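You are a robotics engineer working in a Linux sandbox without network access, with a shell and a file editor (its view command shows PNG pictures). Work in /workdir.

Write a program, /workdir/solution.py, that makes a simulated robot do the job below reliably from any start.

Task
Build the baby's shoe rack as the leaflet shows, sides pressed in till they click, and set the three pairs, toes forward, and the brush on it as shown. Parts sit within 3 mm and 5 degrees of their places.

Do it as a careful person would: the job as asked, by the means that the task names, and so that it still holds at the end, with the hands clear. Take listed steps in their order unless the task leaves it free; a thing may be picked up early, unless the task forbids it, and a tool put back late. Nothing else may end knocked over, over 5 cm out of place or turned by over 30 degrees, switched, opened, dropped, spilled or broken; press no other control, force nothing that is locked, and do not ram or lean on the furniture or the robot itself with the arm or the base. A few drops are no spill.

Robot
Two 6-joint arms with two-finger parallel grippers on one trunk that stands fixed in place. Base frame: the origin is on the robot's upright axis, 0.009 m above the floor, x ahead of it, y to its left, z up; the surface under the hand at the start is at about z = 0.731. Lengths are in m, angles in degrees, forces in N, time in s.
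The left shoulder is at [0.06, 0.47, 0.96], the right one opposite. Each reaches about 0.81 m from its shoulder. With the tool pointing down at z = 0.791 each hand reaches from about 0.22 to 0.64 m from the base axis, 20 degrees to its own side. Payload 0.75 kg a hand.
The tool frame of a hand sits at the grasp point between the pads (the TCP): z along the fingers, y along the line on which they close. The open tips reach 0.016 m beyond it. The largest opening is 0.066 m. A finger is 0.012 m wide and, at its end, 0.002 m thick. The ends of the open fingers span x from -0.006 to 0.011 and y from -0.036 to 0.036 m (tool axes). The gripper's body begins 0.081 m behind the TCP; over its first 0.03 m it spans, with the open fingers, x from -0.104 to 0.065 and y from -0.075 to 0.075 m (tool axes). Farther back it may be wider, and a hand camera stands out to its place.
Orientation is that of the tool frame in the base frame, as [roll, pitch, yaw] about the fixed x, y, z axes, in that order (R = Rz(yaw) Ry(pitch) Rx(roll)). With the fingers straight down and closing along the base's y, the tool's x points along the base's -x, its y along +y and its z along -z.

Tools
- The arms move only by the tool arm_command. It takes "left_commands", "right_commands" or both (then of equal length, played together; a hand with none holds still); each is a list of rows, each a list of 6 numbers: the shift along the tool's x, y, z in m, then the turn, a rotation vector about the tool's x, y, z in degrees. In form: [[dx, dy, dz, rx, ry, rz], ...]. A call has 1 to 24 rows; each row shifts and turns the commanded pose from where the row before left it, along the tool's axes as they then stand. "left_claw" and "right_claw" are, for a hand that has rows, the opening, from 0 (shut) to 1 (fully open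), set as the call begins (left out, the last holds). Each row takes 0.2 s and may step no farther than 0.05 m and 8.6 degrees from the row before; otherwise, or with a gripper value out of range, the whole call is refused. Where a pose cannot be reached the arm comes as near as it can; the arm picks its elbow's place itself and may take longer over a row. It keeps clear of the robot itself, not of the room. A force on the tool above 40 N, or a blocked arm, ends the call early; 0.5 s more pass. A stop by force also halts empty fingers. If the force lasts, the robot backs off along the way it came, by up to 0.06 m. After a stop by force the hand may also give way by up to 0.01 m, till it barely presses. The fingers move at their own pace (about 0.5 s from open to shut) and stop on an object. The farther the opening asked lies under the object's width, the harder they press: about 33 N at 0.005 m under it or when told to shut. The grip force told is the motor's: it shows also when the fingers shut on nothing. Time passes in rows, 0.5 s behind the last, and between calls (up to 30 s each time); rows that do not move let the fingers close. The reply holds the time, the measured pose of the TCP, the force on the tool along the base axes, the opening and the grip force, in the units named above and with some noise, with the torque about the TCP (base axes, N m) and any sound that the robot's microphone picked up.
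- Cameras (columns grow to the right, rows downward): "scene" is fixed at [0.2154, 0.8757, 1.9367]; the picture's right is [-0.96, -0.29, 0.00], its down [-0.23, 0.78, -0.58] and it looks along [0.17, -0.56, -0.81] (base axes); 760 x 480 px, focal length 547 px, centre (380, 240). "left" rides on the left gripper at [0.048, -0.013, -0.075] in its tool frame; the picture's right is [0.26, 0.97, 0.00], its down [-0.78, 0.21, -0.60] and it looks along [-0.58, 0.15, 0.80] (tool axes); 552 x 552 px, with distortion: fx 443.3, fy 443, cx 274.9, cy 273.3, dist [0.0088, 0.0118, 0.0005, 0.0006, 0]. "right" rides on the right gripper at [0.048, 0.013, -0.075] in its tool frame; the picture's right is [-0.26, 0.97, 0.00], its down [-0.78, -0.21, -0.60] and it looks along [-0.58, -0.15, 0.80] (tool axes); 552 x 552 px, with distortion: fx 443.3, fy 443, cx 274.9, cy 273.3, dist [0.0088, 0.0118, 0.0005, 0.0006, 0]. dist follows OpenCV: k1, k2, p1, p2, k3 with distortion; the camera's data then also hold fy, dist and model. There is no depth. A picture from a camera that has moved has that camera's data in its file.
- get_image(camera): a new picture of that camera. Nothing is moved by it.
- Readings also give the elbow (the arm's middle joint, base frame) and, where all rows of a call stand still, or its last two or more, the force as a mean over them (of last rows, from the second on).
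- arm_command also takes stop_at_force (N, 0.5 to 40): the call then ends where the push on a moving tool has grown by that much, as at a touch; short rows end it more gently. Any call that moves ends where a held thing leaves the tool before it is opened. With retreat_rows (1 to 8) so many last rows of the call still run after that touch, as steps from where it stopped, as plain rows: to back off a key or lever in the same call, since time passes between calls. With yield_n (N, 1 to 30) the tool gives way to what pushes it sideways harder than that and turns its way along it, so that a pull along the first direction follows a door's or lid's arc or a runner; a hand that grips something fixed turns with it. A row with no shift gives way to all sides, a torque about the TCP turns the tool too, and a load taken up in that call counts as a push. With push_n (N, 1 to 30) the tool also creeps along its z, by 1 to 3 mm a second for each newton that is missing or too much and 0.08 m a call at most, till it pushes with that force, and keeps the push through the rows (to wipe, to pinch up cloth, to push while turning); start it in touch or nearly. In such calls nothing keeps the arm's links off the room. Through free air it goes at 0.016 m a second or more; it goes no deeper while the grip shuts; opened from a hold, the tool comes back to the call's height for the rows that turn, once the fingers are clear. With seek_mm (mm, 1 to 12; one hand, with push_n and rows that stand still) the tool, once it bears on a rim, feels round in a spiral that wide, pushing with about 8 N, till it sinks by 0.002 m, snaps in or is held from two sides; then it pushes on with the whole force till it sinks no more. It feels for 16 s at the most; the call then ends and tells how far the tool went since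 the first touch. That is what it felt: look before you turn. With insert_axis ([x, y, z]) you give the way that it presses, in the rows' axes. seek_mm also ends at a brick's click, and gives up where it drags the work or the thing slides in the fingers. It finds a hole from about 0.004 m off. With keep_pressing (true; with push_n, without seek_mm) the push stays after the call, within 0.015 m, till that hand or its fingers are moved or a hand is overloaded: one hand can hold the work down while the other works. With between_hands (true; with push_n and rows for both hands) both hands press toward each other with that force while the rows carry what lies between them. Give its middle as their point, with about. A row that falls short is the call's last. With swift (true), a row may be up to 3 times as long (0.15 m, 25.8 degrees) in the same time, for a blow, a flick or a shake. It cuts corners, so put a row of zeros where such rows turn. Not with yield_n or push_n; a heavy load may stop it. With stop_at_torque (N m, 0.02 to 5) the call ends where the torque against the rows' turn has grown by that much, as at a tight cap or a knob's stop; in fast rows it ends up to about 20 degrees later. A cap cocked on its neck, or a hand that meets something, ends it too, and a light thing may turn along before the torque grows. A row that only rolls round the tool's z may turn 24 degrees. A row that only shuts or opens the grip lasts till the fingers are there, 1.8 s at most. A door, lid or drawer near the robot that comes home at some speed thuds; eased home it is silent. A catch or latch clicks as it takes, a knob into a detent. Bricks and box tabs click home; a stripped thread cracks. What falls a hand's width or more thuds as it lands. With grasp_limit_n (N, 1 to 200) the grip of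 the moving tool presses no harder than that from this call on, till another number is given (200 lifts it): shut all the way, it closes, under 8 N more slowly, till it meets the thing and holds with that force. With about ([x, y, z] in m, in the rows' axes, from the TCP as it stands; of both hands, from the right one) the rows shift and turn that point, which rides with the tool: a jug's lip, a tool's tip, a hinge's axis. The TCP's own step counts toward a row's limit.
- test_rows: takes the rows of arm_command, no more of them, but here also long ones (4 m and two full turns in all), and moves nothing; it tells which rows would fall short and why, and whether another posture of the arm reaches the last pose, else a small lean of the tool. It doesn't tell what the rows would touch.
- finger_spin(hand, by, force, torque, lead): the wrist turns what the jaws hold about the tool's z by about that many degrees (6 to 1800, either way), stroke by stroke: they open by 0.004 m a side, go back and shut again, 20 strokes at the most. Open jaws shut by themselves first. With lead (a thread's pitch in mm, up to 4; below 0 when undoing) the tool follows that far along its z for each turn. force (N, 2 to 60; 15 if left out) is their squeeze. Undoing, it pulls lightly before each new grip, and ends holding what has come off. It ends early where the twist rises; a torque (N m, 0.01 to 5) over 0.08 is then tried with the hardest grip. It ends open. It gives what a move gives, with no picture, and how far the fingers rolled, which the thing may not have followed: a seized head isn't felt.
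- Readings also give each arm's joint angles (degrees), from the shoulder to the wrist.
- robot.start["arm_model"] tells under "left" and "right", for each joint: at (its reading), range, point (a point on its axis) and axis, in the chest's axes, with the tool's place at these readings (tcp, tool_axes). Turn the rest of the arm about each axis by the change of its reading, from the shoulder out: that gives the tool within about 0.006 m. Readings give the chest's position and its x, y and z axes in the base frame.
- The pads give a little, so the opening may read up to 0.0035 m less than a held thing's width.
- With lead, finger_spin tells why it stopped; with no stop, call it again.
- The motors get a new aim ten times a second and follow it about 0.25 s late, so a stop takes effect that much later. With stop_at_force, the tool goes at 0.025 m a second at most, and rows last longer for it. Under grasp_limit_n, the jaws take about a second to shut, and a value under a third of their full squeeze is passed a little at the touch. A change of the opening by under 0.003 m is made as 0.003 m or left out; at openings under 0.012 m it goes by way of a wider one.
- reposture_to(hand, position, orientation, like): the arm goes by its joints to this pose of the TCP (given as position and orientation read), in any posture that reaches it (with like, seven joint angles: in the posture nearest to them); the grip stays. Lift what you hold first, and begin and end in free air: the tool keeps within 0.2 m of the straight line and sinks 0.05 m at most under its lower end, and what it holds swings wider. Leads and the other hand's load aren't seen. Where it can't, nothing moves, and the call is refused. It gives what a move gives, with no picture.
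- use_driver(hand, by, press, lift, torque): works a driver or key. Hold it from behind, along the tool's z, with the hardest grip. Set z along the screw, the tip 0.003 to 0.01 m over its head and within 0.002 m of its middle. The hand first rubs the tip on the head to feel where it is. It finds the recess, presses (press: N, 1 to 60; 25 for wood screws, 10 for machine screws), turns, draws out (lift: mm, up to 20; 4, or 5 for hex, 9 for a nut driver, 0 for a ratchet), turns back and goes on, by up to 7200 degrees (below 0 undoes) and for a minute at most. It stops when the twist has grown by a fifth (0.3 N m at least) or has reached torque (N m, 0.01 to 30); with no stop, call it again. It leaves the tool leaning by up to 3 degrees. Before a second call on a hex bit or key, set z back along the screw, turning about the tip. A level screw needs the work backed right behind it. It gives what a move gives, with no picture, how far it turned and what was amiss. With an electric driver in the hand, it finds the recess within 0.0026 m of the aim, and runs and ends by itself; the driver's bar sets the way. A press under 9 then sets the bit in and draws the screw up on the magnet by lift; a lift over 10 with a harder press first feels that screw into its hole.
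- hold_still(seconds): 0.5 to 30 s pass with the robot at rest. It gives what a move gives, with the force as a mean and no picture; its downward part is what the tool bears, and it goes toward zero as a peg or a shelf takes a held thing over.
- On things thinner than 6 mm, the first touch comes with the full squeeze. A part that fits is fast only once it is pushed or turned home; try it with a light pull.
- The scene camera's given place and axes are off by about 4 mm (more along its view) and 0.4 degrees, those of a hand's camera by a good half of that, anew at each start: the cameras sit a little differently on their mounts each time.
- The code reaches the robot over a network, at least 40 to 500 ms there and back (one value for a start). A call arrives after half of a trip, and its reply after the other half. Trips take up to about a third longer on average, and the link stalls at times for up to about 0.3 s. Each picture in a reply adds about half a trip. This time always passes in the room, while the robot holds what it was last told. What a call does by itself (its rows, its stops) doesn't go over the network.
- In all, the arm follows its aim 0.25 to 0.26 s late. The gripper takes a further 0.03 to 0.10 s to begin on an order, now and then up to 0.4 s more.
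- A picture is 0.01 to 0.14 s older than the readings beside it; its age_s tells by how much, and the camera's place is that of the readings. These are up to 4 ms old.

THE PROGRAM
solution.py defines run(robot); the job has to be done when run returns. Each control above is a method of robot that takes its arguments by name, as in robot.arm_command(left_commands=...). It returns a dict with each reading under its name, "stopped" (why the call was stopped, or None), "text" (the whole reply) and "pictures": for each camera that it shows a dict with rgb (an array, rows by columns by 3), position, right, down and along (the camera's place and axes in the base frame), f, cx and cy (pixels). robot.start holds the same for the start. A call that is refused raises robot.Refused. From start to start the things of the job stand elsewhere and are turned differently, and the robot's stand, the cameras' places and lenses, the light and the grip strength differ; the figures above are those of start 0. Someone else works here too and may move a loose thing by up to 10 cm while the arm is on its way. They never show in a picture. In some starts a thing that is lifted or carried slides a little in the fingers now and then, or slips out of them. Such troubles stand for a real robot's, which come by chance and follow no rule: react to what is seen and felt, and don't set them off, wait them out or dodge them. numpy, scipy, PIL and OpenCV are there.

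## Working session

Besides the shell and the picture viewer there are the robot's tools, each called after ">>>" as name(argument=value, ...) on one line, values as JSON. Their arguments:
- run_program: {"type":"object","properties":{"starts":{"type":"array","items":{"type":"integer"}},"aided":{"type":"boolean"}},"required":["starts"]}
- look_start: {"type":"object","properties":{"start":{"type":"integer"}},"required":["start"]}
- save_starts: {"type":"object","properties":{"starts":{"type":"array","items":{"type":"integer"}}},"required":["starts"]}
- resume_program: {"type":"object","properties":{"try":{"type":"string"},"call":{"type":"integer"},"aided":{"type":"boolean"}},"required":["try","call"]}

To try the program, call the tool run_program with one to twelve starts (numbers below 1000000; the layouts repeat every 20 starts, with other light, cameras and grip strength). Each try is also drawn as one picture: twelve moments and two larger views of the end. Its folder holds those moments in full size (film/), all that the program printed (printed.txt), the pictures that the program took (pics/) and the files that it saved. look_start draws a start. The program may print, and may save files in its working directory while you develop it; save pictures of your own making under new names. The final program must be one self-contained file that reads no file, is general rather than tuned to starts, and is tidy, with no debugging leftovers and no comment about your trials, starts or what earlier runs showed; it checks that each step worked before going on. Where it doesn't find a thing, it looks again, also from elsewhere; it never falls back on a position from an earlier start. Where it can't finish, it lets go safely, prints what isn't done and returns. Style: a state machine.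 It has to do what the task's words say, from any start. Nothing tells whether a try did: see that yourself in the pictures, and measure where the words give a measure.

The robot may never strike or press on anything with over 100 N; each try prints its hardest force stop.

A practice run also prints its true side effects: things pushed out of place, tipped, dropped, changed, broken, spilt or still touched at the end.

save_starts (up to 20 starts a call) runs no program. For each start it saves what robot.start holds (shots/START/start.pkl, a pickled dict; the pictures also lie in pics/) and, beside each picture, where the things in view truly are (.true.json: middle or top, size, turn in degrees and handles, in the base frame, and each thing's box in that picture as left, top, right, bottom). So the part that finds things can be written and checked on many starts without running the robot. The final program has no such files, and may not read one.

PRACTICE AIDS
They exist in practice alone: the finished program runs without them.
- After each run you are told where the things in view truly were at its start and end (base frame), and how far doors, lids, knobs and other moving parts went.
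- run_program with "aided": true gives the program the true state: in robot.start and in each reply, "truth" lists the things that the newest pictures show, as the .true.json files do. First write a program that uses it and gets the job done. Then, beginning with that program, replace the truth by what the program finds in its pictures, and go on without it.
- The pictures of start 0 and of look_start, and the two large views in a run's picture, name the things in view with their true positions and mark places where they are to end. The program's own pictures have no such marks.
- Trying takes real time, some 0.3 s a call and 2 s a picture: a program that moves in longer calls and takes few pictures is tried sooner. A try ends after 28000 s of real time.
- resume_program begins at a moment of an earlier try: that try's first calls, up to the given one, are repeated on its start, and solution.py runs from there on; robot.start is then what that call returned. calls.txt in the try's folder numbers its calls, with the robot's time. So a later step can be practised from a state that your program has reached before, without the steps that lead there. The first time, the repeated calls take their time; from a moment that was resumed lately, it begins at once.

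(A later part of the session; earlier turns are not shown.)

```bash
cd /workdir; ls; wc -l src/*; ls runs; cat src/10_geo.py src/20_shapes.py
```

```text
dev
pics
runs
shots
solution.py
src
start0
  148 src/10_geo.py
  181 src/20_shapes.py
   84 src/30_filter.py
  232 src/40_vision.py
  193 src/50_arm.py
  281 src/60_room.py
  197 src/70_motion.py
  231 src/75_plan.py
  116 src/80_skills.py
  204 src/90_job.py
 1867 total
002_start1
003_start0
004_start0
005_start12
005_start14
005_start27
005_start7
006_start12
006_start2
006_start7
007_start0
007_start3
008_start0
009_start0
009_start12
009_start14
009_start7
010_start1
010_start12
010_start13
010_start14
010_start18
010_start3
010_start8
010_start9
011_start6
012_start6
013_start6
014_start6
015_start6
016_start6
017_start6
018_start6
019_start6
"""Builds the baby's shoe rack and sets the shoes and the brush on it.

Lengths are in millimetres and angles in radians. The world frame is the base
frame lowered or raised so that z = 0 is the table top. One Kalman filter holds
the errors of the arms and cameras together with the pose of every part; it is
fed by fitting the parts' outlines to the pictures.
"""
import copy
import itertools
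from types import SimpleNamespace as Record

import cv2
import numpy as np
from scipy.ndimage import gaussian_filter1d
from scipy.spatial.transform import Rotation

DEG = np.pi / 180
HANDS = ("left", "right")
UP = np.array([0.0, 0.0, 1.0])


# ---------------------------------------------------------------- geometry

def turn(axis, angle):
    c, s = np.cos(angle), np.sin(angle)
    i, j = (axis + 1) % 3, (axis + 2) % 3
    pose = np.eye(4)
    pose[i, i], pose[i, j], pose[j, i], pose[j, j] = c, -s, s, c
    return pose


def shift(x=0.0, y=0.0, z=0.0):
    pose = np.eye(4)
    pose[:3, 3] = x, y, z
    return pose


def from_twist(twist):
    pose = shift(*twist[:3])
    pose[:3, :3] = cv2.Rodrigues(np.array(twist[3:], float))[0]
    return pose


def to_twist(pose):
    return np.concatenate([pose[:3, 3], Rotation.from_matrix(pose[:3, :3]).as_rotvec()])


def inverse(pose):
    out = np.eye(4)
    out[:3, :3] = pose[:3, :3].T
    out[:3, 3] = -pose[:3, 3] @ pose[:3, :3]
    return out


def apply(pose, points):
    return np.asarray(points) @ pose[:3, :3].T + pose[:3, 3]


def adjoint(pose):
    x, y, z = pose[:3, 3]
    out = np.zeros((6, 6))
    out[:3, :3] = out[3:, 3:] = pose[:3, :3]
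    out[:3, 3:] = np.array([[0, -z, y], [z, 0, -x], [-y, x, 0]]) @ pose[:3, :3]
    return out


def norm(vectors):
    return np.sqrt(np.square(vectors).sum(-1))


def unit(vectors):
    return vectors / np.maximum(norm(vectors), 1e-12)[..., None]


def heading(pose):
    return np.arctan2(pose[1, 0], pose[0, 0])


def spread(x, y, z, roll, pitch, yaw):
    """Standard deviations of a pose, given in millimetres and degrees."""
    return np.array([x, y, z, roll * DEG, pitch * DEG, yaw * DEG])


def covariance(sigma, pose):
    """The covariance in a pose's own axes, for standard deviations along its parent's axes."""
    root = np.kron(np.eye(2), pose[:3, :3].T) * sigma
    return root @ root.T


def corners(box):
    return np.array(list(itertools.product(*zip(box[:3], box[3:6]))), float)


# -------------------------------------------------------------- kinematics

SHOULDER = {"left": np.array([60.0, 470.0, 960.0]), "right": np.array([60.0, -470.0, 960.0])}
UPPER_ARM, FOREARM, HAND = np.array([59.55, 0.0, 300.0]), 300.0, 199.7
JOINT_AXES = (2, 1, 1, 0, 1, 0)
JOINT_LOW = np.array([-150, -35, 24, -150, 8, -171]) * DEG
JOINT_HIGH = np.array([150, 69.5, 168, 150, 122, 171]) * DEG


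def links(q):
    """Frames of the six joints and of the tool, relative to the shoulder."""
    waist = turn(2, q[0])
    shoulder = waist @ turn(1, q[1])
    elbow = shoulder @ shift(*UPPER_ARM) @ turn(1, q[2] - np.pi / 2)
    forearm = elbow @ shift(FOREARM) @ turn(0, q[3])
    wrist = forearm @ turn(1, q[4])
    flange = wrist @ turn(0, q[5])
    return np.array([waist, shoulder, elbow, forearm, wrist, flange,
                     flange @ shift(HAND) @ turn(1, np.pi / 2)])


def solve_joints(tool):
    """Joint angles for a tool pose relative to the shoulder, or None if it is too far."""
    wrist = tool[:3, 3] - HAND * tool[:3, 2]
    reach, upper = norm(wrist), norm(UPPER_ARM)
    if not 50 < reach < upper + FOREARM:
        return None
    rise = np.arcsin(wrist[2] / reach)
    at_shoulder = np.arccos((upper ** 2 + reach ** 2 - FOREARM ** 2) / (2 * upper * reach))
    at_wrist = np.arccos((FOREARM ** 2 + reach ** 2 - upper ** 2) / (2 * FOREARM * reach))
    waist = np.arctan2(wrist[1], wrist[0])
    shoulder = np.arctan2(UPPER_ARM[2], UPPER_ARM[0]) - rise - at_shoulder
    rest = (turn(2, waist) @ turn(1, at_wrist - rise)).T @ tool @ turn(1, -np.pi / 2)
    return np.array([waist, shoulder, at_wrist - rise + np.pi / 2 - shoulder,
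                     np.arctan2(rest[1, 0], -rest[2, 0]), np.arccos(min(1, max(-1, rest[0, 0]))),
                     np.arctan2(rest[0, 1], rest[0, 2])])


def joint_jacobian(frames):
    """Motion of the tool point per joint, along the world's axes."""
    axes = frames[range(6), :3, JOINT_AXES]
    return np.hstack([np.cross(axes, frames[6, :3, 3] - frames[:6, :3, 3]), axes]).T


def gravity_torque(frames, load=0.0):
    """Torque (N m) that the arm's weight and a load (kg) put on each joint."""
    axes, origins = frames[range(6), :3, JOINT_AXES], frames[:6, :3, 3]
    torque = np.zeros(6)
    for link, mass, centre in ((1, 0.79, (20, 0, 226)), (2, 0.32, (106, 0, 0)),
                               (3, 0.41, (-49, 7, 0)), (4, 0.12, (47, 0, 11)),
                               (5, 0.60, (112, 0, 9)), (5, load, (HAND, 0, 0))):
        lever = (apply(frames[link], centre) - origins)[:link + 1]
        moment = lever[:, 0] * axes[:link + 1, 1] - lever[:, 1] * axes[:link + 1, 0]
        torque[:link + 1] += 0.00981 * mass * moment
    return torque


# ------------------------------------------------------------------ shapes

TABLE, WOOD, MINT, WHITE, YELLOW, RED, TEAL, DARK = range(8)
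GROOVE_X, GROOVE_FLOOR, PLINTH_TOP = 105.0, 6.0, 16.0
NOTCH_Y = (-110.0, -78.0, -46.0, -14.0, 20.0, 52.0, 84.0, 116.0)
STEP_HEIGHT = (40.0, 95.0)
HOLDER_X, HOLDER_FLOOR = 24.0, 5.0


class BoxShape:
    """A body made of boxes, each (x0, x1, y0, y1, z0, z1, paint, edge radii)."""

    def __init__(self, name, *boxes):
        self.name = name
        self.boxes = np.array([box[0:6:2] + box[1:6:2] for box in boxes], float)
        self.paints = np.array([box[6] for box in boxes])
        self.paint = self.paints[0]
        self.bounds = np.concatenate([self.boxes[:, :3].min(0), self.boxes[:, 3:].max(0)])
        self.solids = self.bounds[None]
        rows = np.array([row for box, given in zip(self.boxes, boxes)
                         for row in self.edge_samples(box, given[6], given[7])])
        self.point, self.face, self.flank = rows[:, 0:3], rows[:, 3:6], rows[:, 6:9]
        self.radius, self.edge_paint = rows[:, 9:10], rows[:, 10].astype(int)
        self.close_only = rows[:, 11] > 0

    def edge_samples(self, box, paint, radii):
        same = self.boxes[self.paints == paint]
        for (axis, a, b), sign_a, sign_b in itertools.product(((0, 2, 1), (1, 2, 0), (2, 1, 0)),
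                                                              (-1, 1), (-1, 1)):
            length = box[3 + axis] - box[axis]
            count = int(np.sqrt(length) * 1.9 - 3.4)
            face, flank = np.eye(3)[a] * sign_a, np.eye(3)[b] * sign_b
            for index in range(3 * count) if length > 40 else range(1, 3 * count, 3):
                point = np.where(face + flank > 0, box[3:], box[:3])
                point[axis] += 1.5 + (index + 0.5) / (3 * count) * (length - 3)
                beside = point + 0.1 * np.array([face - flank, flank - face, face + flank])
                inside = (beside[:, None] > same[:, :3]) & (beside[:, None] < same[:, 3:])
                if not inside.all(2).any():
                    yield [*point, *face, *flank, radii[axis], paint, index % 3 != 1]

    def outline(self, eye):
        """The edge samples that face an eye, given in the body's frame."""
        sight, distance = unit(eye - self.point), norm(eye - self.point)
        on_face, on_flank = (sight * self.face).sum(1), (sight * self.flank).sum(1)
        crease = (on_face > 0) & (on_flank > 0)
        along, diagonal = np.cross(self.face, self.flank), self.face + self.flank
        out = unit(np.cross(along, sight))
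        out *= np.sign((out * np.where(crease[:, None], self.flank - self.face, diagonal)).sum(1))[:, None]
        point = self.point + self.radius * (np.where(crease[:, None], diagonal * 0.707, out) - diagonal)
        steepness = np.where(crease, np.minimum(on_face, on_flank), np.maximum(on_face, on_flank))
        keep = (steepness > np.minimum(0.15, distance / 2400)) & ~(self.close_only & (distance > 135))
        return Record(point=point[keep], probe=self.point[keep], along=along[keep], out=out[keep],
                      paint=self.edge_paint[keep], crease=crease[keep])


# Cross-sections of a shoe's upper, toe first: y, middle x, half width, lower z, upper z.
SHOE_SECTIONS = np.array([
    [-50.7, 6.8, 1.5, 15.4, 22.7], [-49.0, 6.4, 7.1, 14.4, 21.7], [-43.0, 5.6, 11.9, 12.3, 19.9],
    [-33.0, 4.2, 15.4, 9.4, 18.2], [-20.0, 2.6, 17.7, 7.3, 19.9], [-6.0, 1.2, 15.3, 6.6, 24.8],
    [10.0, 0.1, 14.3, 7.1, 30.0], [27.0, -0.6, 14.0, 8.4, 30.8], [41.0, -0.8, 12.5, 10.5, 29.4],
    [48.5, -0.9, 9.5, 11.9, 27.3], [52.1, -1.0, 2.0, 12.6, 24.1]])
# Its strap: both y, middle x, half width, lower z, upper z; then the roundness of upper and strap.
SHOE_STRAP = np.array([-9.4, -1.0, -0.2, 17.6, 8.0, 32.2, 0.47, 0.88])


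class ShoeShape:
    """A shoe with its toe toward -y; the toe curves toward +x or -x as `curve` is 1 or -1."""

    name = "shoe"

    def __init__(self, paint, curve):
        self.paint, self.curve = paint, curve
        self.boxes = np.array([[-14, -8, 0, 14, 51, 27], [2.5 * curve - 17.5, -36, 0, 2.5 * curve + 17.5, -8, 19],
                               [5.5 * curve - 11, -51, 0, 5.5 * curve + 11, -36, 20]])
        self.solids, self.paints = self.boxes, np.full(3, paint)
        self.bounds = np.array([2 * curve - 19, -52.5, 0, 2 * curve + 19, 52.5, 28])
        steps = np.arange(0, len(SHOE_SECTIONS) - 0.9, 1 / 3)
        sections = [np.interp(steps, range(len(column)), column) for column in SHOE_SECTIONS.T]
        self.grid = self.arches(*np.array(sections)[:, :, None], SHOE_STRAP[6])
        self.normal = unit(np.cross(np.gradient(self.grid, axis=0), np.gradient(self.grid, axis=1))) * curve
        self.strap = self.arches(SHOE_STRAP[:2, None], *SHOE_STRAP[2:6], SHOE_STRAP[7])

    def arches(self, y, middle, half, low, high, roundness):
        angle = np.linspace(0, np.pi, 15)
        x = middle + half * np.sign(np.cos(angle)) * np.abs(np.cos(angle)) ** roundness
        z = low + (high - low) * np.abs(np.sin(angle)) ** roundness
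        return np.stack(np.broadcast_arrays(x * self.curve, y, z), -1)

    def outline(self, eye):
        """The rim of the coloured upper as the eye sees it, and the edges of the strap."""
        facing = (unit(eye - self.grid) * self.normal).sum(2)
        pieces = []
        for a, b in ((np.s_[:-1, :], np.s_[1:, :]), (np.s_[:, :-1], np.s_[:, 1:])):
            flips = facing[a] * facing[b] < 0
            share = (facing[a][flips] / (facing[a][flips] - facing[b][flips]))[:, None]
            point, out = (v[a][flips] * (1 - share) + v[b][flips] * share for v in (self.grid, self.normal))
            pieces.append((point, np.cross(out, eye - point), out, self.paint))
        for side in (0, -1):
            seen, welt = facing[:, side] > 0, self.grid[:, side]
            pieces.append((welt[seen], np.gradient(welt, axis=0)[seen], self.normal[seen, side] - UP, self.paint))
        for arch, sign in zip(self.strap, (-1, 1)):
            along = unit(np.gradient(arch, axis=0))
            seen = (np.cross([0, self.curve, 0], along) * unit(eye - arch)).sum(1) > 0.45
            seen[[0, 7, -1]] = False
            pieces.append((arch[seen], along[seen], arch[seen] * 0 + [0, sign, 0], WHITE))
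        point, along, out = (np.vstack([piece[i] for piece in pieces]) for i in range(3))
        paint = np.concatenate([np.full(len(piece[0]), piece[3]) for piece in pieces])
        return Record(point=point, probe=point, along=unit(along), out=out, paint=paint,
                      crease=np.zeros(len(point), bool))


def bar_shape(name, height, paint):
    rounded = (1.5, 1.0, 1.0)
    return BoxShape(name, (-125, 125, -8, 8, 8, height, paint, rounded),
                    *[(x0, x1, -8, 8, 0, 8, paint, rounded)
                      for x0, x1 in ((-125, -110.5), (-99.5, 99.5), (110.5, 125))])


def side_boxes(x=0.0, z=0.0):
    ends = sorted([-130, 0, 0, 130] + [y + half for y in NOTCH_Y for half in (-8.5, 8.5)])
    low, high = z + np.array(STEP_HEIGHT) - 8
    teeth = [(y0, y1, (low, high)[y1 > 0], z + STEP_HEIGHT[y1 > 0], WHITE, (2.5, 0.3, 0.3))
             for y0, y1 in zip(ends[::2], ends[1::2])]
    plates = [(-130, 130, z, low, WHITE, SHARP), (0, 130, low, high, WHITE, SHARP)]
    return [(x - 5, x + 5, *box) for box in plates + teeth]


def grooved_board(half_width, groove, floor, front):
    lands = ((-half_width, -groove - 5.5), (5.5 - groove, groove - 5.5), (groove + 5.5, half_width))
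    return [(-half_width, half_width, -130.7, 140, 0, floor, WOOD, SHARP),
            (-half_width, half_width, -140, -130.7, 0, 16, front, SHARP),
            (-half_width, half_width, 130.7, 140, floor, 16, WOOD, SHARP),
            *[(x0, x1, -130.7, 130.7, floor, 16, WOOD, SHARP) for x0, x1 in lands]]


SHARP = (0.0, 0.0, 0.0)
PLINTH = BoxShape("plinth", *grooved_board(125, GROOVE_X, GROOVE_FLOOR, MINT))
HOLDER = BoxShape("holder", *grooved_board(40, HOLDER_X, HOLDER_FLOOR, WOOD))
FULL_HOLDER = BoxShape("full holder", *grooved_board(40, HOLDER_X, HOLDER_FLOOR, WOOD),
                       *side_boxes(-HOLDER_X, HOLDER_FLOOR), *side_boxes(HOLDER_X, HOLDER_FLOOR))
SIDE = BoxShape("side", *side_boxes())
SIDE.solids = np.array([[-5, -130, 0, 5, 0, STEP_HEIGHT[0]], [-5, 0, 0, 5, 130, STEP_HEIGHT[1]]])
SLAT, RAIL = bar_shape("slat", 16, WOOD), bar_shape("rail", 32, MINT)
BRUSH = BoxShape("brush", (-11, 11, -45, 45, 14, 26, WOOD, (2, 2, 8)), (-9, 9, -42, 42, 0, 14, DARK, SHARP))
LEAFLET = BoxShape("leaflet", (-210, 210, 0, 2, 0, 305, WHITE, SHARP))
SHOES = {(paint, curve): ShoeShape(paint, curve) for paint in (YELLOW, RED, TEAL) for curve in (1, -1)}

# The finger on the +y side with the gripper shut, in the tool frame: its hull, and the three
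# edges that its camera sees against the room (start, way, outward direction).
FINGER_HULL = np.array([[x, y, z] for z, xs, ys in ((16, (-1.6, 8.5), (0, 1.9)), (-26, (-17, 16.8), (4.3, 20.2)),
                                                    (-42, (-23, 24), (6, 24)), (-62, (-18, 19), (8, 24)))
                        for x in xs for y in ys])
FINGER_EDGES = np.array([[[8.63, 0.04, 16.26], [-10.13, -0.18, -0.36], [0, 0, 1]],
                         [[8.29, 1.98, 15.82], [7.03, 15.34, -35.06], [0, 1, 1]],
                         [[-1.63, -0.12, 15.9], [-12.77, 3.6, -34.9], [-1, 0, 0]]])
FINGERTIP = np.array([3.5, 0.0, 16.0])


def finger_points(points, gap):
    """Points of the shut +y finger, moved to both fingers at an opening."""
    moved = points + [0, gap / 2, 0]
    return np.array([moved, moved * [1, -1, 1]])


class FingerShape:
    """The outline of both fingers at a given opening."""

    name = "fingers"

    def __init__(self, gap):
        self.gap = gap

    def outline(self, eye):
        share = np.tile(np.linspace(0.12, 0.9, 12), 3)[:, None]
        start, way, out = np.repeat(FINGER_EDGES, 12, 0).transpose(1, 0, 2)
        point = np.vstack(finger_points(start + share * way, self.gap))
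        return Record(point=point, probe=point, along=np.vstack(finger_points(unit(way), 0)),
                      out=np.vstack(finger_points(out, 0)), paint=np.full(len(point), DARK),
                      crease=np.zeros(len(point), bool))
```

```bash
cd /workdir; cat src/30_filter.py src/40_vision.py
```

```text
# --------------------------------------------------------------- estimator

class Belief:
    """A Kalman filter whose state is handed out in blocks."""

    def __init__(self):
        self.x, self.cov = np.zeros(0), np.zeros((0, 0))

    def add(self, sigma):
        block = slice(len(self.x), len(self.x) + len(sigma))
        self.x, self.cov = np.pad(self.x, (0, len(sigma))), np.pad(self.cov, (0, len(sigma)))
        self.fade(block, sigma)
        return block

    def fade(self, block, sigma, keep=0.0):
        """Lets a block forget its value, all of it or all but the share `keep`."""
        self.x[block] *= keep
        self.cov[block, :] *= keep
        self.cov[:, block] *= keep
        self.cov[block, block] += np.diag(np.square(sigma)) * (1 - keep ** 2)

    def substitute(self, block, jacobian):
        """Gives a block a new meaning: its error is now `jacobian` times the state's error."""
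        self.x[block] = 0
        self.cov[block, :] = jacobian @ self.cov
        self.cov[:, block] = self.cov @ jacobian.T

    def fuse(self, jacobian, information, pull):
        """Takes in a measurement of `jacobian` times the state, in information form."""
        cross = self.cov @ jacobian.T
        gain = cross @ np.linalg.inv(np.eye(len(pull)) + information @ jacobian @ cross)
        self.x += gain @ pull
        self.cov -= gain @ information @ cross.T
        self.cov = (self.cov + self.cov.T) / 2


class Frame:
    """An uncertain pose, relative to a parent frame or to the world."""

    def __init__(self, belief, parent, local, sigma):
        self.belief, self.parent, self.nominal = belief, parent, local
        self.block = belief.add(sigma)

    @property
    def local(self):
        return self.nominal @ from_twist(self.belief.x[self.block])

    @property
    def pose(self):
        return self.parent.pose @ self.local if self.parent else self.local

    def jacobian(self):
        """Twist of this frame, in its own axes, per change of the state."""
        out = np.zeros((6, len(self.belief.x)))
        out[:, self.block] = np.eye(6)
        return out + adjoint(inverse(self.local)) @ self.parent.jacobian() if self.parent else out

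    def relative(self, other):
        if other is None:
            return self.pose, self.jacobian()
        pose = inverse(other.pose) @ self.pose
        return pose, self.jacobian() - adjoint(inverse(pose)) @ other.jacobian()

    def doubt(self, other=None):
        jacobian = self.relative(other)[1]
        return np.sqrt(np.abs(np.diag(jacobian @ self.belief.cov @ jacobian.T)))

    def attach(self, parent):
        self.nominal, jacobian = self.relative(parent)
        self.parent = parent
        self.belief.substitute(self.block, jacobian)

    def put(self, parent, local, sigma):
        self.parent, self.nominal = parent, local
        self.belief.fade(self.block, np.zeros(6))
        self.blur(sigma)

    def blur(self, sigma):
        """Adds doubt, given along the parent's axes."""
        self.nominal = self.local
        self.belief.x[self.block] = 0
        self.belief.cov[self.block, self.block] += covariance(sigma, self.nominal)


# ------------------------------------------------------------------ vision

MODEL_ERROR = spread(0.12, 0.12, 0.15, 0.06, 0.06, 0.04)


class Palette:
    """What each paint looks like to one camera: log(R/G), log(B/G) and log brightness."""

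    def __init__(self):
        self.mean = np.array([[-0.18, 0.12, 4.5], [0.2, -0.38, 4.9], [-0.25, -0.2, 5.0], [0.03, -0.08, 5.1],
                              [0.22, -1.15, 4.8], [0.95, -0.05, 4.3], [-0.7, -0.03, 4.5], [0.02, -0.05, 3.6]])
        self.sigma = np.array([[0.09, 0.1, 0.45], [0.1, 0.15, 0.5], [0.1, 0.1, 0.4], [0.05, 0.08, 0.35],
                               [0.15, 0.25, 0.5], [0.25, 0.25, 0.5], [0.18, 0.15, 0.5], [0.09, 0.1, 0.35]])
        self.learned = np.zeros(len(self.mean))

    @staticmethod
    def features(rgb):
        red, green, blue = np.moveaxis(np.log(rgb.astype(np.float32) + 6), -1, 0)
        return np.stack([red - green, blue - green, (red + green + blue) / 3], -1)

    def classify(self, rgb):
        """The probability of each paint, along a new last axis."""
        features = self.features(rgb)
        weight = np.stack([(1 + np.square((features - mean) / sigma).sum(-1) / 8) ** -5.5 / sigma.prod()
                           for mean, sigma in zip(np.float32(self.mean), np.float32(self.sigma))], -1)
        return weight / weight.sum(-1, keepdims=True)

    def learn(self, paint, rgb):
        if len(rgb) >= 20:
            self.learned[paint] += 1
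            rate = max(0.1, 1 / (self.learned[paint] + 0.3))
            change = rate * (np.median(self.features(rgb), 0) - self.mean[paint])
            self.mean[paint] += change
            if paint in (TABLE, WOOD, MINT):
                self.mean[self.learned == 0] += change / 3


class View:
    """One picture without its lens distortion, with the camera's frame and palette."""

    def __init__(self, picture, camera):
        self.camera = camera
        self.focal = np.array([picture["f"], picture.get("fy", picture["f"])], float)
        self.centre = np.array([picture["cx"], picture["cy"]]) - 0.5
        rgb = np.ascontiguousarray(picture["rgb"], np.uint8)
        if picture.get("dist") is not None:
            matrix = np.vstack([np.column_stack([np.diag(self.focal), self.centre]), UP])
            rgb = cv2.undistort(rgb, matrix, np.array(picture["dist"], float))
        self.rgb = rgb
        self.chances, self.fits = None, {}
        self.follow_camera()

    def follow_camera(self):
        self.pose = self.camera.frame.pose
        self.clear = np.zeros(self.rgb.shape[:2], np.uint8)
        self.clear[6:-6, 6:-6] = 1

    def chance(self, paints):
        """For each pixel, the probability that it shows one of the paints."""
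        if self.chances is None:
            self.chances = np.uint8(255 * self.camera.palette.classify(cv2.blur(self.rgb, (2, 2))))
        return np.float32(self.chances[..., paints].sum(2)) / 255

    def shows(self, points):
        pixels = self.pixels(points)
        return points[:, 2].max() > 30 and (pixels.max(0) > 0).all() and (pixels.min(0) < self.clear.shape[::-1]).all()

    def learn_colours(self, fit):
        edges = fit.edges
        inside, outside = (sample(self.rgb, edges.pixel + step * edges.normal) for step in (-3, 9))
        for paint in set(edges.paint) - {DARK}:
            self.camera.palette.learn(paint, inside[fit.hit & (edges.paint == paint)])
        self.camera.palette.learn(TABLE, outside[fit.hit & (edges.beyond == TABLE)])

    def pixels(self, points):
        """Pixels of points given in the camera's frame."""
        return points[..., :2] / np.maximum(points[..., 2:], 3.0) * self.focal + self.centre

    def rays(self, pixels):
        return np.column_stack([(pixels - self.centre) / self.focal, np.ones(len(pixels))])

    def cover(self, mask, points, margin):
        """Blanks the convex hull of points, given in the camera's frame, in a mask."""
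        points = points[points[:, 2] > 10]
        if len(points):
            hull = cv2.convexHull(np.clip(self.pixels(points), -2e4, 2e4).astype(np.int32))
            cv2.fillConvexPoly(mask, hull, 0)
            cv2.polylines(mask, [hull], True, 0, 2 * margin + 1)


def sample(image, pixels, mode=cv2.INTER_LINEAR):
    if not pixels.size:
        return np.zeros(pixels.shape[:-1] + image.shape[2:])
    grid = np.float32(pixels if pixels.ndim == 3 else pixels[None])
    return cv2.remap(image, grid, None, mode).reshape(pixels.shape[:-1] + image.shape[2:])


def cast(rays, bodies):
    """Depth and paint of what camera rays meet; bodies are (shape, pose in the camera)."""
    depth, paint = np.full(len(rays), np.inf), np.full(len(rays), TABLE)

    def entry(boxes, origin, slope):
        low, high = (boxes[:, :3] - origin) * slope[:, None], (boxes[:, 3:] - origin) * slope[:, None]
        near, far = np.minimum(low, high).max(2), np.maximum(low, high).min(2)
        return np.where((near < far) & (far > 0), near, np.inf)

    for shape, pose in bodies:
        origin, slope = inverse(pose)[:3, 3], 1 / (rays @ pose[:3, :3] + 1e-12)
        which = np.flatnonzero(entry(shape.bounds[None], origin, slope)[:, 0] < depth)
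        if len(which):
            near = entry(shape.boxes, origin, slope[which])
            nearer = near.min(1) < depth[which]
            depth[which[nearer]], paint[which[nearer]] = near.min(1)[nearer], shape.paints[near.argmin(1)][nearer]
    return depth, paint


def expected_edges(view, shape, pose, others):
    """Where a shape at a pose in the camera should show edges, and how they move with it."""
    line = shape.outline(inverse(pose)[:3, 3])
    point = apply(pose, line.point)
    pixel = view.pixels(point)
    along = view.pixels(point + 0.1 * line.along @ pose[:3, :3].T) - pixel
    normal = unit(along)[:, ::-1] * [1, -1]
    normal *= np.sign(((view.pixels(point + 0.1 * line.out @ pose[:3, :3].T) - pixel) * normal).sum(1))[:, None]
    keep = (point[:, 2] > 25) & (norm(along) * point[:, 2] > 0.03 * view.focal[0])
    keep = np.flatnonzero(keep & (sample(view.clear, pixel, cv2.INTER_NEAREST) > 0))
    probe = apply(pose, line.probe[keep])
    beside = view.pixels(probe) + np.reshape([0.02, 3.0, -3.0], (3, 1, 1)) * normal[keep]
    rays = view.rays(beside.reshape(-1, 2))
    depth, paint = (v.reshape(3, -1) for v in cast(rays, others))
    seen = (depth[[0, 2]] > probe[:, 2] - 2).all(0) & (depth[1] > probe[:, 2] - 6)
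    if isinstance(shape, BoxShape):
        own_depth, own_paint = (v.reshape(3, -1) for v in cast(rays, [(shape, pose)]))
        seen &= own_depth[0] > probe[:, 2] - 1
        paint = np.where(own_depth < depth, own_paint, paint)
    keep, beyond = keep[seen], paint[1][seen]
    point, normal = point[keep], normal[keep]
    lever = normal * view.focal / point[:, 2:]
    lever = np.column_stack([lever, -(lever * point[:, :2]).sum(1) / point[:, 2]]) @ pose[:3, :3]
    return Record(pixel=pixel[keep], normal=normal, paint=line.paint[keep], beyond=beyond,
                  crease=line.crease[keep], point=line.point[keep],
                  motion=np.hstack([lever, np.cross(line.point[keep], lever)]))


def found_edges(view, edges, reach):
    """The likeliest colour steps along each edge's normal: their offsets and their merits."""
    steps = np.arange(-reach - 4, reach + 4.1, 0.5)
    grid = edges.pixel[:, None] + steps[:, None] * edges.normal[:, None]
    along = (edges.normal[:, ::-1] * [1.3, -1.3])[:, None]
    colour = sum(np.float32(sample(view.rgb, grid + k * along)) for k in (-1, 0, 1)) / 3
    slope = norm(gaussian_filter1d(colour, 1.5, axis=1, order=1))
    colour = gaussian_filter1d(colour, 1.2, axis=1)
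    strength = slope / (colour.mean(2) + 25)
    peak = (slope > np.roll(slope, 1, 1)) & (slope >= np.roll(slope, -1, 1)) & (strength > 0.008)
    peak &= (np.abs(steps) <= reach) & (sample(view.clear, grid, cv2.INTER_NEAREST) > 0)
    row, at = np.nonzero(peak)
    inside, outside = colour[row, at - 4], colour[row, at + 4]
    own, beyond, each = edges.paint[row], edges.beyond[row], np.arange(len(row))
    within, without = view.camera.palette.classify(np.array([inside, outside]))
    contrast = np.where(own == beyond, np.where(inside.sum(1) > outside.sum(1), 1.0, 0.5),
                        1 - 0.6 * without[each, own])
    merit, offset = np.zeros(peak.shape), np.zeros(peak.shape)
    merit[row, at] = np.tanh(strength[row, at] / 0.035) * np.sqrt(within[each, own]) * contrast
    before, top, after = slope[row, at - 1], slope[row, at], slope[row, at + 1]
    offset[row, at] = steps[at] + 0.25 * (before - after) / (before - 2 * top + after)
    best = np.argsort(-merit, 1)[:, :3 if reach < 12 else 6]
    return np.take_along_axis(offset, best, 1), np.take_along_axis(merit, best, 1)


def search_twist(motion, offset, merit, width):
    """Anneals a swarm of whitened twists toward the one that explains the most edges."""
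    random = np.random.default_rng(0)
    rows = random.permutation(len(motion))[:140]
    motion, offset, merit = (np.float32(v[rows]) for v in (motion, offset, merit))
    swarm = 1.2 * random.standard_normal((1500 if width > 12 else 200, 6))
    blur = width / 2.5
    while True:
        miss = (np.float32(swarm) @ motion.T)[:, None] - offset.T
        score = (merit.T / (1 + np.square(miss / max(blur, 1.0)))).max(1).mean(1) - 0.004 * np.square(swarm).sum(1)
        elite = swarm[np.argsort(-score)[:16]]
        if blur < 1.0:
            return elite[0]
        step = np.linalg.cholesky(np.linalg.inv(6 * np.eye(6) + 6 * motion.T @ motion / len(motion) / blur ** 2))
        swarm = np.vstack([elite, np.repeat(elite, 14, 0) + random.standard_normal((224, 6)) @ step.T])
        blur *= 0.65


def plainness(edges):
    """How surely each edge shows: creases, like paints and edges in the shade of a foot count less."""
    return np.where(edges.crease | (edges.paint == edges.beyond) | (edges.point[:, 2] < 4), 0.25, 1.0)


def softening(information):
    """The factor that keeps one fit from claiming more than the models are good for."""
    return np.linalg.inv(np.eye(6) + information * np.square(MODEL_ERROR))


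def fit_shape(view, shape, pose, cov, others):
    """Fits a shape to a view from a pose in the camera with that covariance.

    Gives None if too little of it is in sight, else the share of its edges that were found
    and the measured twist in information form.
    """
    root = np.linalg.cholesky(cov + np.diag(np.square(MODEL_ERROR)))
    twist = np.zeros(6)
    for stage in range(4):
        edges = expected_edges(view, shape, pose @ from_twist(twist), others)
        if len(edges.pixel) < 10:
            return None
        motion = edges.motion @ root
        width = np.percentile(norm(motion), 90)
        offset, merit = found_edges(view, edges, 4 if stage else int(min(3 * width + 3, 130)))
        offset += (edges.motion @ twist)[:, None]
        state = search_twist(motion, offset, merit, width) if stage == 0 and width > 1.5 \
            else np.linalg.solve(root, twist)
        precision = np.where(edges.crease, 0.3, 1.0) / (0.25 + 0.006 * len(motion))
        for tolerance in (2.0, 1.4, 1.0, 0.8):
            miss = offset - (motion @ state)[:, None]
            agreement = merit / (1 + np.square(miss / tolerance) / 2) ** 2
            target, weight = offset[range(len(miss)), agreement.argmax(1)], agreement.max(1) * precision
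            state = np.linalg.solve(np.eye(6) + motion.T * weight @ motion, motion.T * weight @ target)
        moved, twist = np.abs(edges.motion @ (root @ state - twist)).max(), root @ state
        if moved < 2.5:
            break
    hit = ((np.abs(miss) < 1.0 + 0.5 * norm(edges.motion[:, :3])[:, None]) & (merit > 0.25)).any(1)
    information, pull = edges.motion.T * weight @ edges.motion, edges.motion.T * weight @ target
    soften, plain = softening(information), plainness(edges)
    return Record(share=np.average(hit, weights=plain), count=plain.sum(), twist=twist, surprise=norm(state),
                  information=soften @ information, pull=soften @ pull, edges=edges, hit=hit,
                  quality=agreement.max(1).mean())
```

```bash
cd /workdir; cat src/50_arm.py; cat src/60_room.py | head -150
```

```text
# -------------------------------------------------------------------- arms

JOINT_OFFSET = np.array([1.5, 0.6, 0.6, 3.5, 2.2, 3.5]) * DEG
JOINT_SLACK = np.array([0.02, 0.02, 0.02, 0.05, 0.05, 0.05]) * DEG
FRICTION = np.array([0.24, 0.58, 0.48, 0.16, 0.13, 0.25]) * DEG
SAG = np.array([0.0, 0.147, 0.172, 0.8, 0.6, 4.0]) * DEG
COMPLIANCE = np.array([1.3, 0.26, 0.27, 1.2, 1.0, 4.0]) * DEG
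RUN_UP = np.array([0.4, 0.7, 0.9, 0.7, 0.9, 0.7]) * DEG
OPEN = 66.0

# Spheres (x, y, z, radius) round the gripper's body and its cameras, in the tool frame.
GRIPPER = np.array([*[(x, y, -93, 16) for x in (-17, 17) for y in (-63, -40, -15, 15, 40, 63)], (0, 0, -125, 42),
                    (0, 0, -165, 36), (0, 0, -200, 40), (50, -10, -84, 17), (50, 10, -84, 17),
                    (-78, 0, -112, 33), (-45, 0, -125, 22)], float)
FINGER_SKIN = np.vstack([np.linspace(FINGER_HULL[i], FINGER_HULL[i + 4], 11 if i < 4 else 3, endpoint=False)
                         for i in range(12)])


class Trouble(Exception):
    """A step did not work out."""


class Tool(Frame):
    """Where a hand truly is, given its joint readings and the estimated errors of its arm."""

    def __init__(self, belief, base, hand):
        self.belief = belief
        self.shoulder = Frame(belief, base, shift(*SHOULDER[hand]), spread(3, 3, 2, 0.3, 0.3, 0.1))
        self.offset, self.slack = belief.add(JOINT_OFFSET), belief.add(JOINT_SLACK)
        self.q = np.zeros(6)

    @property
    def error(self):
        return self.belief.x[self.offset] + self.belief.x[self.slack]

    def frames(self, q):
        return self.shoulder.pose @ links(q + self.error)

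    @property
    def pose(self):
        return self.frames(self.q)[6]

    def jacobian(self):
        frames = links(self.q + self.error)
        out = adjoint(inverse(frames[6])) @ self.shoulder.jacobian()
        out[:, self.offset] = out[:, self.slack] = np.kron(np.eye(2), frames[6, :3, :3].T) @ joint_jacobian(frames)
        return out

    def solver(self, leeway=0.0):
        """A function that gives the joint readings for a true pose, or None if out of range."""
        to_shoulder, error = inverse(self.shoulder.pose), self.error
        low, high = JOINT_LOW - 4 * leeway, JOINT_HIGH + leeway

        def solve(pose):
            q = solve_joints(to_shoulder @ pose)
            return q - error if q is not None and ((low < q - error) & (q - error < high)).all() else None
        return solve


def read_pose(reply, hand):
    pose = shift(*1000 * np.array(reply[hand + "_position"]))
    pose[:3, :3] = Rotation.from_euler("xyz", reply[hand + "_orientation"], degrees=True).as_matrix()
    return pose


def picture_pose(picture):
    pose = shift(*1000 * np.array(picture["position"]))
    pose[:3, :3] = Rotation.from_matrix(np.transpose([picture[k] for k in ("right", "down", "along")])).as_matrix()
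    return pose


class Arm:
    """Drives one arm by its joints, making up for their sag and friction."""

    def __init__(self, room, hand):
        self.room, self.hand = room, hand
        self.sign = 1 if hand == "left" else -1
        self.tool = Tool(room.belief, room.base, hand)
        self.fingers = Frame(room.belief, self.tool, np.eye(4), spread(0.15, 0.15, 0.2, 0.3, 0.3, 0.3))
        start = room.robot.start
        self.mount = inverse(read_pose(start, hand)) @ picture_pose(start["pictures"][hand])
        frame = Frame(room.belief, self.tool, self.mount, spread(2.5, 2.5, 3, 0.3, 0.3, 0.3))
        self.camera = Record(name=hand, frame=frame, palette=Palette(), arm=self, shots=0)
        self.camera.view = View(start["pictures"][hand], self.camera)
        self.rest = np.array([13 + 27 * self.sign, -30, 135, 0, 60, 0]) * DEG
        self.held = self.grasp = None
        self.synced = False
        self.bias, self.way = np.zeros(6), np.zeros(6)
        self.read(start)
        self.target = self.aim = self.tool.q

    def read(self, reply):
        self.note_pose(read_pose(reply, self.hand))
        self.gap = 1000 * reply[self.hand + "_finger_gap"]
        self.force = np.array(reply.get(self.hand + "_mean force", reply[self.hand + "_contact_force"]))

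    def note_pose(self, pose):
        q = solve_joints(shift(*-SHOULDER[self.hand]) @ pose)
        if q is not None:
            self.tool.q = q

    def reposture(self, q):
        """Goes to joint angles by the robot's own planner, which leaves the aim exactly known."""
        pose = shift(*SHOULDER[self.hand]) @ links(q)[6]
        like = np.insert(q * [-self.sign, 1, 1, -self.sign, 1, -self.sign], 2, 0) / DEG
        self.room.call("reposture_to", hand=self.hand, position=(pose[:3, 3] / 1000).tolist(), like=like.tolist(),
                       orientation=Rotation.from_matrix(pose[:3, :3]).as_euler("xyz", degrees=True).tolist())
        self.target, self.aim, self.synced = q, q, True

    def send(self, aims, gap):
        """Plays a list of aims, one row each, or several where they lie far apart."""
        path = [self.aim]
        for aim in aims:
            poses = [links(q)[6] for q in np.linspace(path[-1], aim, 5)]
            steps = np.array([to_twist(inverse(a) @ b) for a, b in zip(poses, poses[1:])])
            count = int(4 * max(norm(steps[:, :3]).max() / 44, norm(steps[:, 3:]).max() / (7.8 * DEG))) + 1
            path += list(np.linspace(path[-1], aim, count + 1)[1:])
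        poses = [links(q)[6] for q in path]
        rows = [(to_twist(inverse(a) @ b) / spread(1000, 1000, 1000, 1, 1, 1)).tolist()
                for a, b in zip(poses, poses[1:])]
        claw = {} if gap is None else {self.hand + "_claw": float(np.clip(gap / OPEN, 0, 1))}
        for first in range(0, len(rows), 24):
            reply = self.room.call("arm_command", **{self.hand + "_commands": rows[first:first + 24]}, **claw)
            if reply["stopped"] or "out of reach" in reply["text"]:
                self.target, self.aim, self.synced = self.tool.q, self.tool.q, False
                raise Trouble(f"the {self.hand} arm was stopped: {reply['stopped'] or 'out of reach'}")
        self.aim = path[-1]

    def follow(self, path, gap=None, push=0.0, pause=1):
        """Takes the joint readings along a path; `push` is a downward force, one or one a point."""
        aims = []
        for q, force in zip(path, np.broadcast_to(push, len(path))):
            frames = links(q + self.tool.error)
            strain = -COMPLIANCE * joint_jacobian(frames)[2] * force / 1000
            self.way = np.clip(self.way + (q - self.target + strain) / (0.08 * DEG), -1, 1)
            load = MASS[self.held.shape.name] if self.held else 0.0
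            aims.append(q + self.bias + FRICTION * self.way - SAG * gravity_torque(frames, load) + strain)
            self.target = q
        self.send(aims + aims[-1:] * pause, gap)

    def grip(self, gap, pause=3):
        self.send([self.aim] * pause, gap)

    def holds(self):
        return abs(self.gap + 1 - self.grasp.width) < max(5, 0.33 * self.grasp.width)

    def joints(self, pose):
        q = self.tool.solver(1.5 * DEG)(pose)
        if q is None:
            raise Trouble(f"the {self.hand} arm can't reach")
        return q

    def line(self, goal, step):
        """Joint readings along the straight line from the last target to a pose."""
        start = self.tool.frames(self.target)[6]
        twist = to_twist(inverse(start) @ goal)
        count = int(max(norm(twist[:3]), 150 * norm(twist[3:])) / step) + 1
        return [self.joints(start @ from_twist(twist * share)) for share in np.arange(1, count + 1) / count]

    def glide(self, goal, step=16.0, **options):
        self.follow(self.line(goal, step), **options)

    def learn(self, rate):
        """In free air: puts a share of what the joints fell short by into the later aims."""
        self.bias = np.clip(self.bias + rate * (self.target - self.tool.q), -1.2 * DEG, 1.2 * DEG)

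    def home_in(self, goal, points, tolerance, tries=5):
        """Comes down on a pose until the tool's `points` lie level with their places.

        Each joint makes a run-up in one step and from the same side every time, so its friction repeats.
        """
        q = self.joints(goal)
        back = self.joints(shift(z=10) @ goal) - q
        back = np.where(back < 0, -1, 1) * np.maximum(np.abs(back), RUN_UP)
        for attempt in range(tries):
            self.follow([q + back] * 3 + [q], pause=2)
            miss = apply(self.tool.pose, points) - apply(goal, points)
            if norm(miss * [1, 1, 0.4]).max() < tolerance * (1 + 0.2 * attempt):
                break
            self.learn(max(0.45, 1 / (attempt + 1)))
        return miss

    def spheres(self, q):
        """Centres and radii of spheres round the gripper's body and the arm."""
        frames = self.tool.frames(q)
        shoulder, elbow, wrist = frames[1:4, :3, 3]
        limbs = np.vstack([np.linspace(wrist, elbow, 8)[1:], np.linspace(elbow, shoulder, 6)[1:-1]])
        return np.vstack([apply(frames[6], GRIPPER[:, :3]), limbs]), np.r_[GRIPPER[:, 3], [36] * 6, [55] * 5]


MASS = {"side": 0.12, "slat": 0.04, "rail": 0.08, "shoe": 0.03, "brush": 0.03}


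# -------------------------------------------------------------------- room

LYING, SLID = spread(1, 1, 0.01, 0.001, 0.001, 1), spread(5, 1, 5, 3, 6, 2)
# The robot's platform, arm bases and mast, and the bounds that the arms keep to, in the base frame.
FIXTURES = np.array([[-500, -640, 770, 171, 640, 832], [-80, 375, 832, 145, 565, 905],
                     [-80, -565, 832, 145, -375, 905], [-80, -40, 832, 40, 40, 2000],
                     [-900, -999, 0, 999, -665, 2000], [-900, 790, 0, 999, 999, 2000],
                     [890, -999, 0, 999, 999, 2000]], float)
TABLE_TOP = np.array([[-2000.0, -2000.0, -300.0, 2000.0, 2000.0, 0.0]])
MAP_CELL = 3.0
MAP = np.stack(np.meshgrid(np.arange(130, 880, MAP_CELL), np.arange(-690, 720, MAP_CELL)), -1)


def scatter(shape, cov):
    """The largest standard deviation of any of a shape's corners along any axis."""
    motion = np.vstack([adjoint(shift(*-corner))[:3] for corner in corners(shape.bounds)])
    return np.sqrt(((motion @ cov) * motion).sum(1).max())


def skin(shape):
    """Points along the edges of a shape's solids."""
    return np.vstack([np.linspace(a, b, int(norm(a - b) / 14) + 2) for box in shape.solids
                      for a, b in itertools.combinations(corners(box), 2) if (a != b).sum() == 1])


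class Obstacles:
    """Boxes in the world, given as (boxes, pose) pairs, and distances to them."""

    def __init__(self, bodies):
        frames = np.array([inverse(pose @ shift(*(box[:3] + box[3:]) / 2)) for boxes, pose in bodies for box in boxes])
        self.axes, self.origin = frames[:, :3, :3], frames[:, :3, 3:]
        self.half = np.array([(box[3:] - box[:3]) / 2 for boxes, _ in bodies for box in boxes])[:, :, None]

    def distance(self, points):
        excess = np.abs(self.axes @ points.T + self.origin) - self.half
        return (np.sqrt(np.square(np.maximum(excess, 0)).sum(1)) + np.minimum(excess.max(1), 0)).min(0)


class Part(Frame):
    """A thing on the table; `known` tells whether its pose can be trusted."""

    def __init__(self, belief, shape):
        super().__init__(belief, None, np.eye(4), np.zeros(6))
        self.shape, self.known, self.slot = shape, False, None
        self.misses, self.home, self.failed_grasps = 0, None, []

    def settle(self, parent, local, sigma):
        self.put(parent, local, sigma)
        self.known, self.misses = True, 0
        if self.home is None:
            self.home = self.pose[:3, 3]

    def flatten(self, level):
        """Takes the part to stand upright on a level."""
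        pose = shift(*self.pose[:2, 3], level) @ turn(2, heading(self.pose))
        self.settle(self.parent, self.local @ inverse(self.pose) @ pose, spread(3, 3, 0.2, 0.2, 0.2, 3))

    def scatter(self, other=None):
        jacobian = self.relative(other)[1]
        return scatter(self.shape, jacobian @ self.belief.cov @ jacobian.T)


class Room:
    """The robot and all that is known about the things round it."""

    def __init__(self, robot):
        self.robot, self.belief = robot, Belief()
        self.base = Frame(self.belief, None, shift(z=-740), spread(0, 0, 10, 0, 0, 0))
        self.arms = [Arm(self, hand) for hand in HANDS]
        frame = Frame(self.belief, self.base, picture_pose(robot.start["pictures"]["scene"]),
                      spread(4, 4, 8, 0.4, 0.4, 0.4))
        self.scene = Record(name="scene", frame=frame, palette=Palette(), arm=None, shots=0)
        shapes = [PLINTH, HOLDER, LEAFLET, SIDE, SIDE, *[SLAT] * 6, RAIL, RAIL, *SHOES.values(), BRUSH]
        self.parts = [Part(self.belief, shape) for shape in shapes]
        self.plinth, self.holder, self.leaflet = self.parts[:3]
        self.pieces = self.parts[3:]
        self.clicked, self.front = False, None
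        self.random = np.random.default_rng(0)

    def call(self, control, **arguments):
        try:
            reply = getattr(self.robot, control)(**arguments)
        except self.robot.Refused as refusal:
            raise Trouble(f"{control} was refused: {refusal}") from refusal
        self.clicked |= any(sound in str(reply.get("heard")) for sound in ("snap", "click"))
        for arm in self.arms:
            arm.read(reply)
        return reply

    def other(self, arm):
        return self.arms[arm is self.arms[0]]

    def holder_of(self, part):
        return next((arm for arm in self.arms if arm.held is part), None)

    def missing(self):
        return [part for part in self.parts if not part.known and part is not self.leaflet]

    def solids(self, without=()):
        return [(FIXTURES, self.base.pose)] + [(part.shape.solids, part.pose) for part in self.parts
                                               if part.known and part not in without]

    def obstacles(self, without=(), more=()):
        """All that is in the arms' way; things not found yet may stand anywhere on the table."""
        unknown = 105 if not self.holder.known else 35 if self.missing() else 0
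        return Obstacles([(TABLE_TOP, shift(z=unknown)), *self.solids(without), *more])

    def bodies(self, view, without=None):
        to_camera = inverse(view.pose)
        return [(part.shape, to_camera @ part.pose) for part in self.parts if part.known and part is not without]

    def hide_robot(self, view):
        """Blanks what the arms may cover in a view."""
        to_camera = inverse(view.pose)
        for arm in self.arms:
            own = arm is view.camera.arm
            for finger in finger_points(FINGER_HULL, arm.gap):
                view.cover(view.clear, apply(to_camera @ arm.tool.pose, finger), 4 if own else 2)
            if not own:
                centres, radii = arm.spheres(arm.tool.q)
                for centre, radius in zip(apply(to_camera, centres), radii):
                    if centre[2] > radius:
                        view.cover(view.clear, centre + radius * BALL, 1)
        view.cover(view.clear, apply(to_camera @ self.base.pose, PLATFORM_SKIN), 1)

    def shoot(self, camera):
        """Takes a picture; a hand's camera is checked against its fingers."""
        picture = self.robot.get_image(camera=camera.name)["pictures"][camera.name]
        arm = camera.arm
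        if arm:
            arm.note_pose(picture_pose(picture) @ inverse(arm.mount))
            self.belief.fade(arm.tool.slack, JOINT_SLACK, 0.5)
        view = View(picture, camera)
        camera.shots, camera.view = camera.shots + 1, view
        if arm and camera.shots <= 8 and arm.gap > 30:
            pose, jacobian = arm.fingers.relative(camera.frame)
            fit = fit_shape(view, FingerShape(arm.gap), pose, jacobian @ self.belief.cov @ jacobian.T, [])
            if fit and fit.share > 0.6:
                self.belief.fuse(jacobian, fit.information, fit.pull)
        view.pose = camera.frame.pose
        self.hide_robot(view)
        return view

    def match(self, view, part, widen=None):
        """Fits a part to a view and takes the result in if it is convincing.

        With `widen`, the part is allowed to have moved by that much.
        """
```

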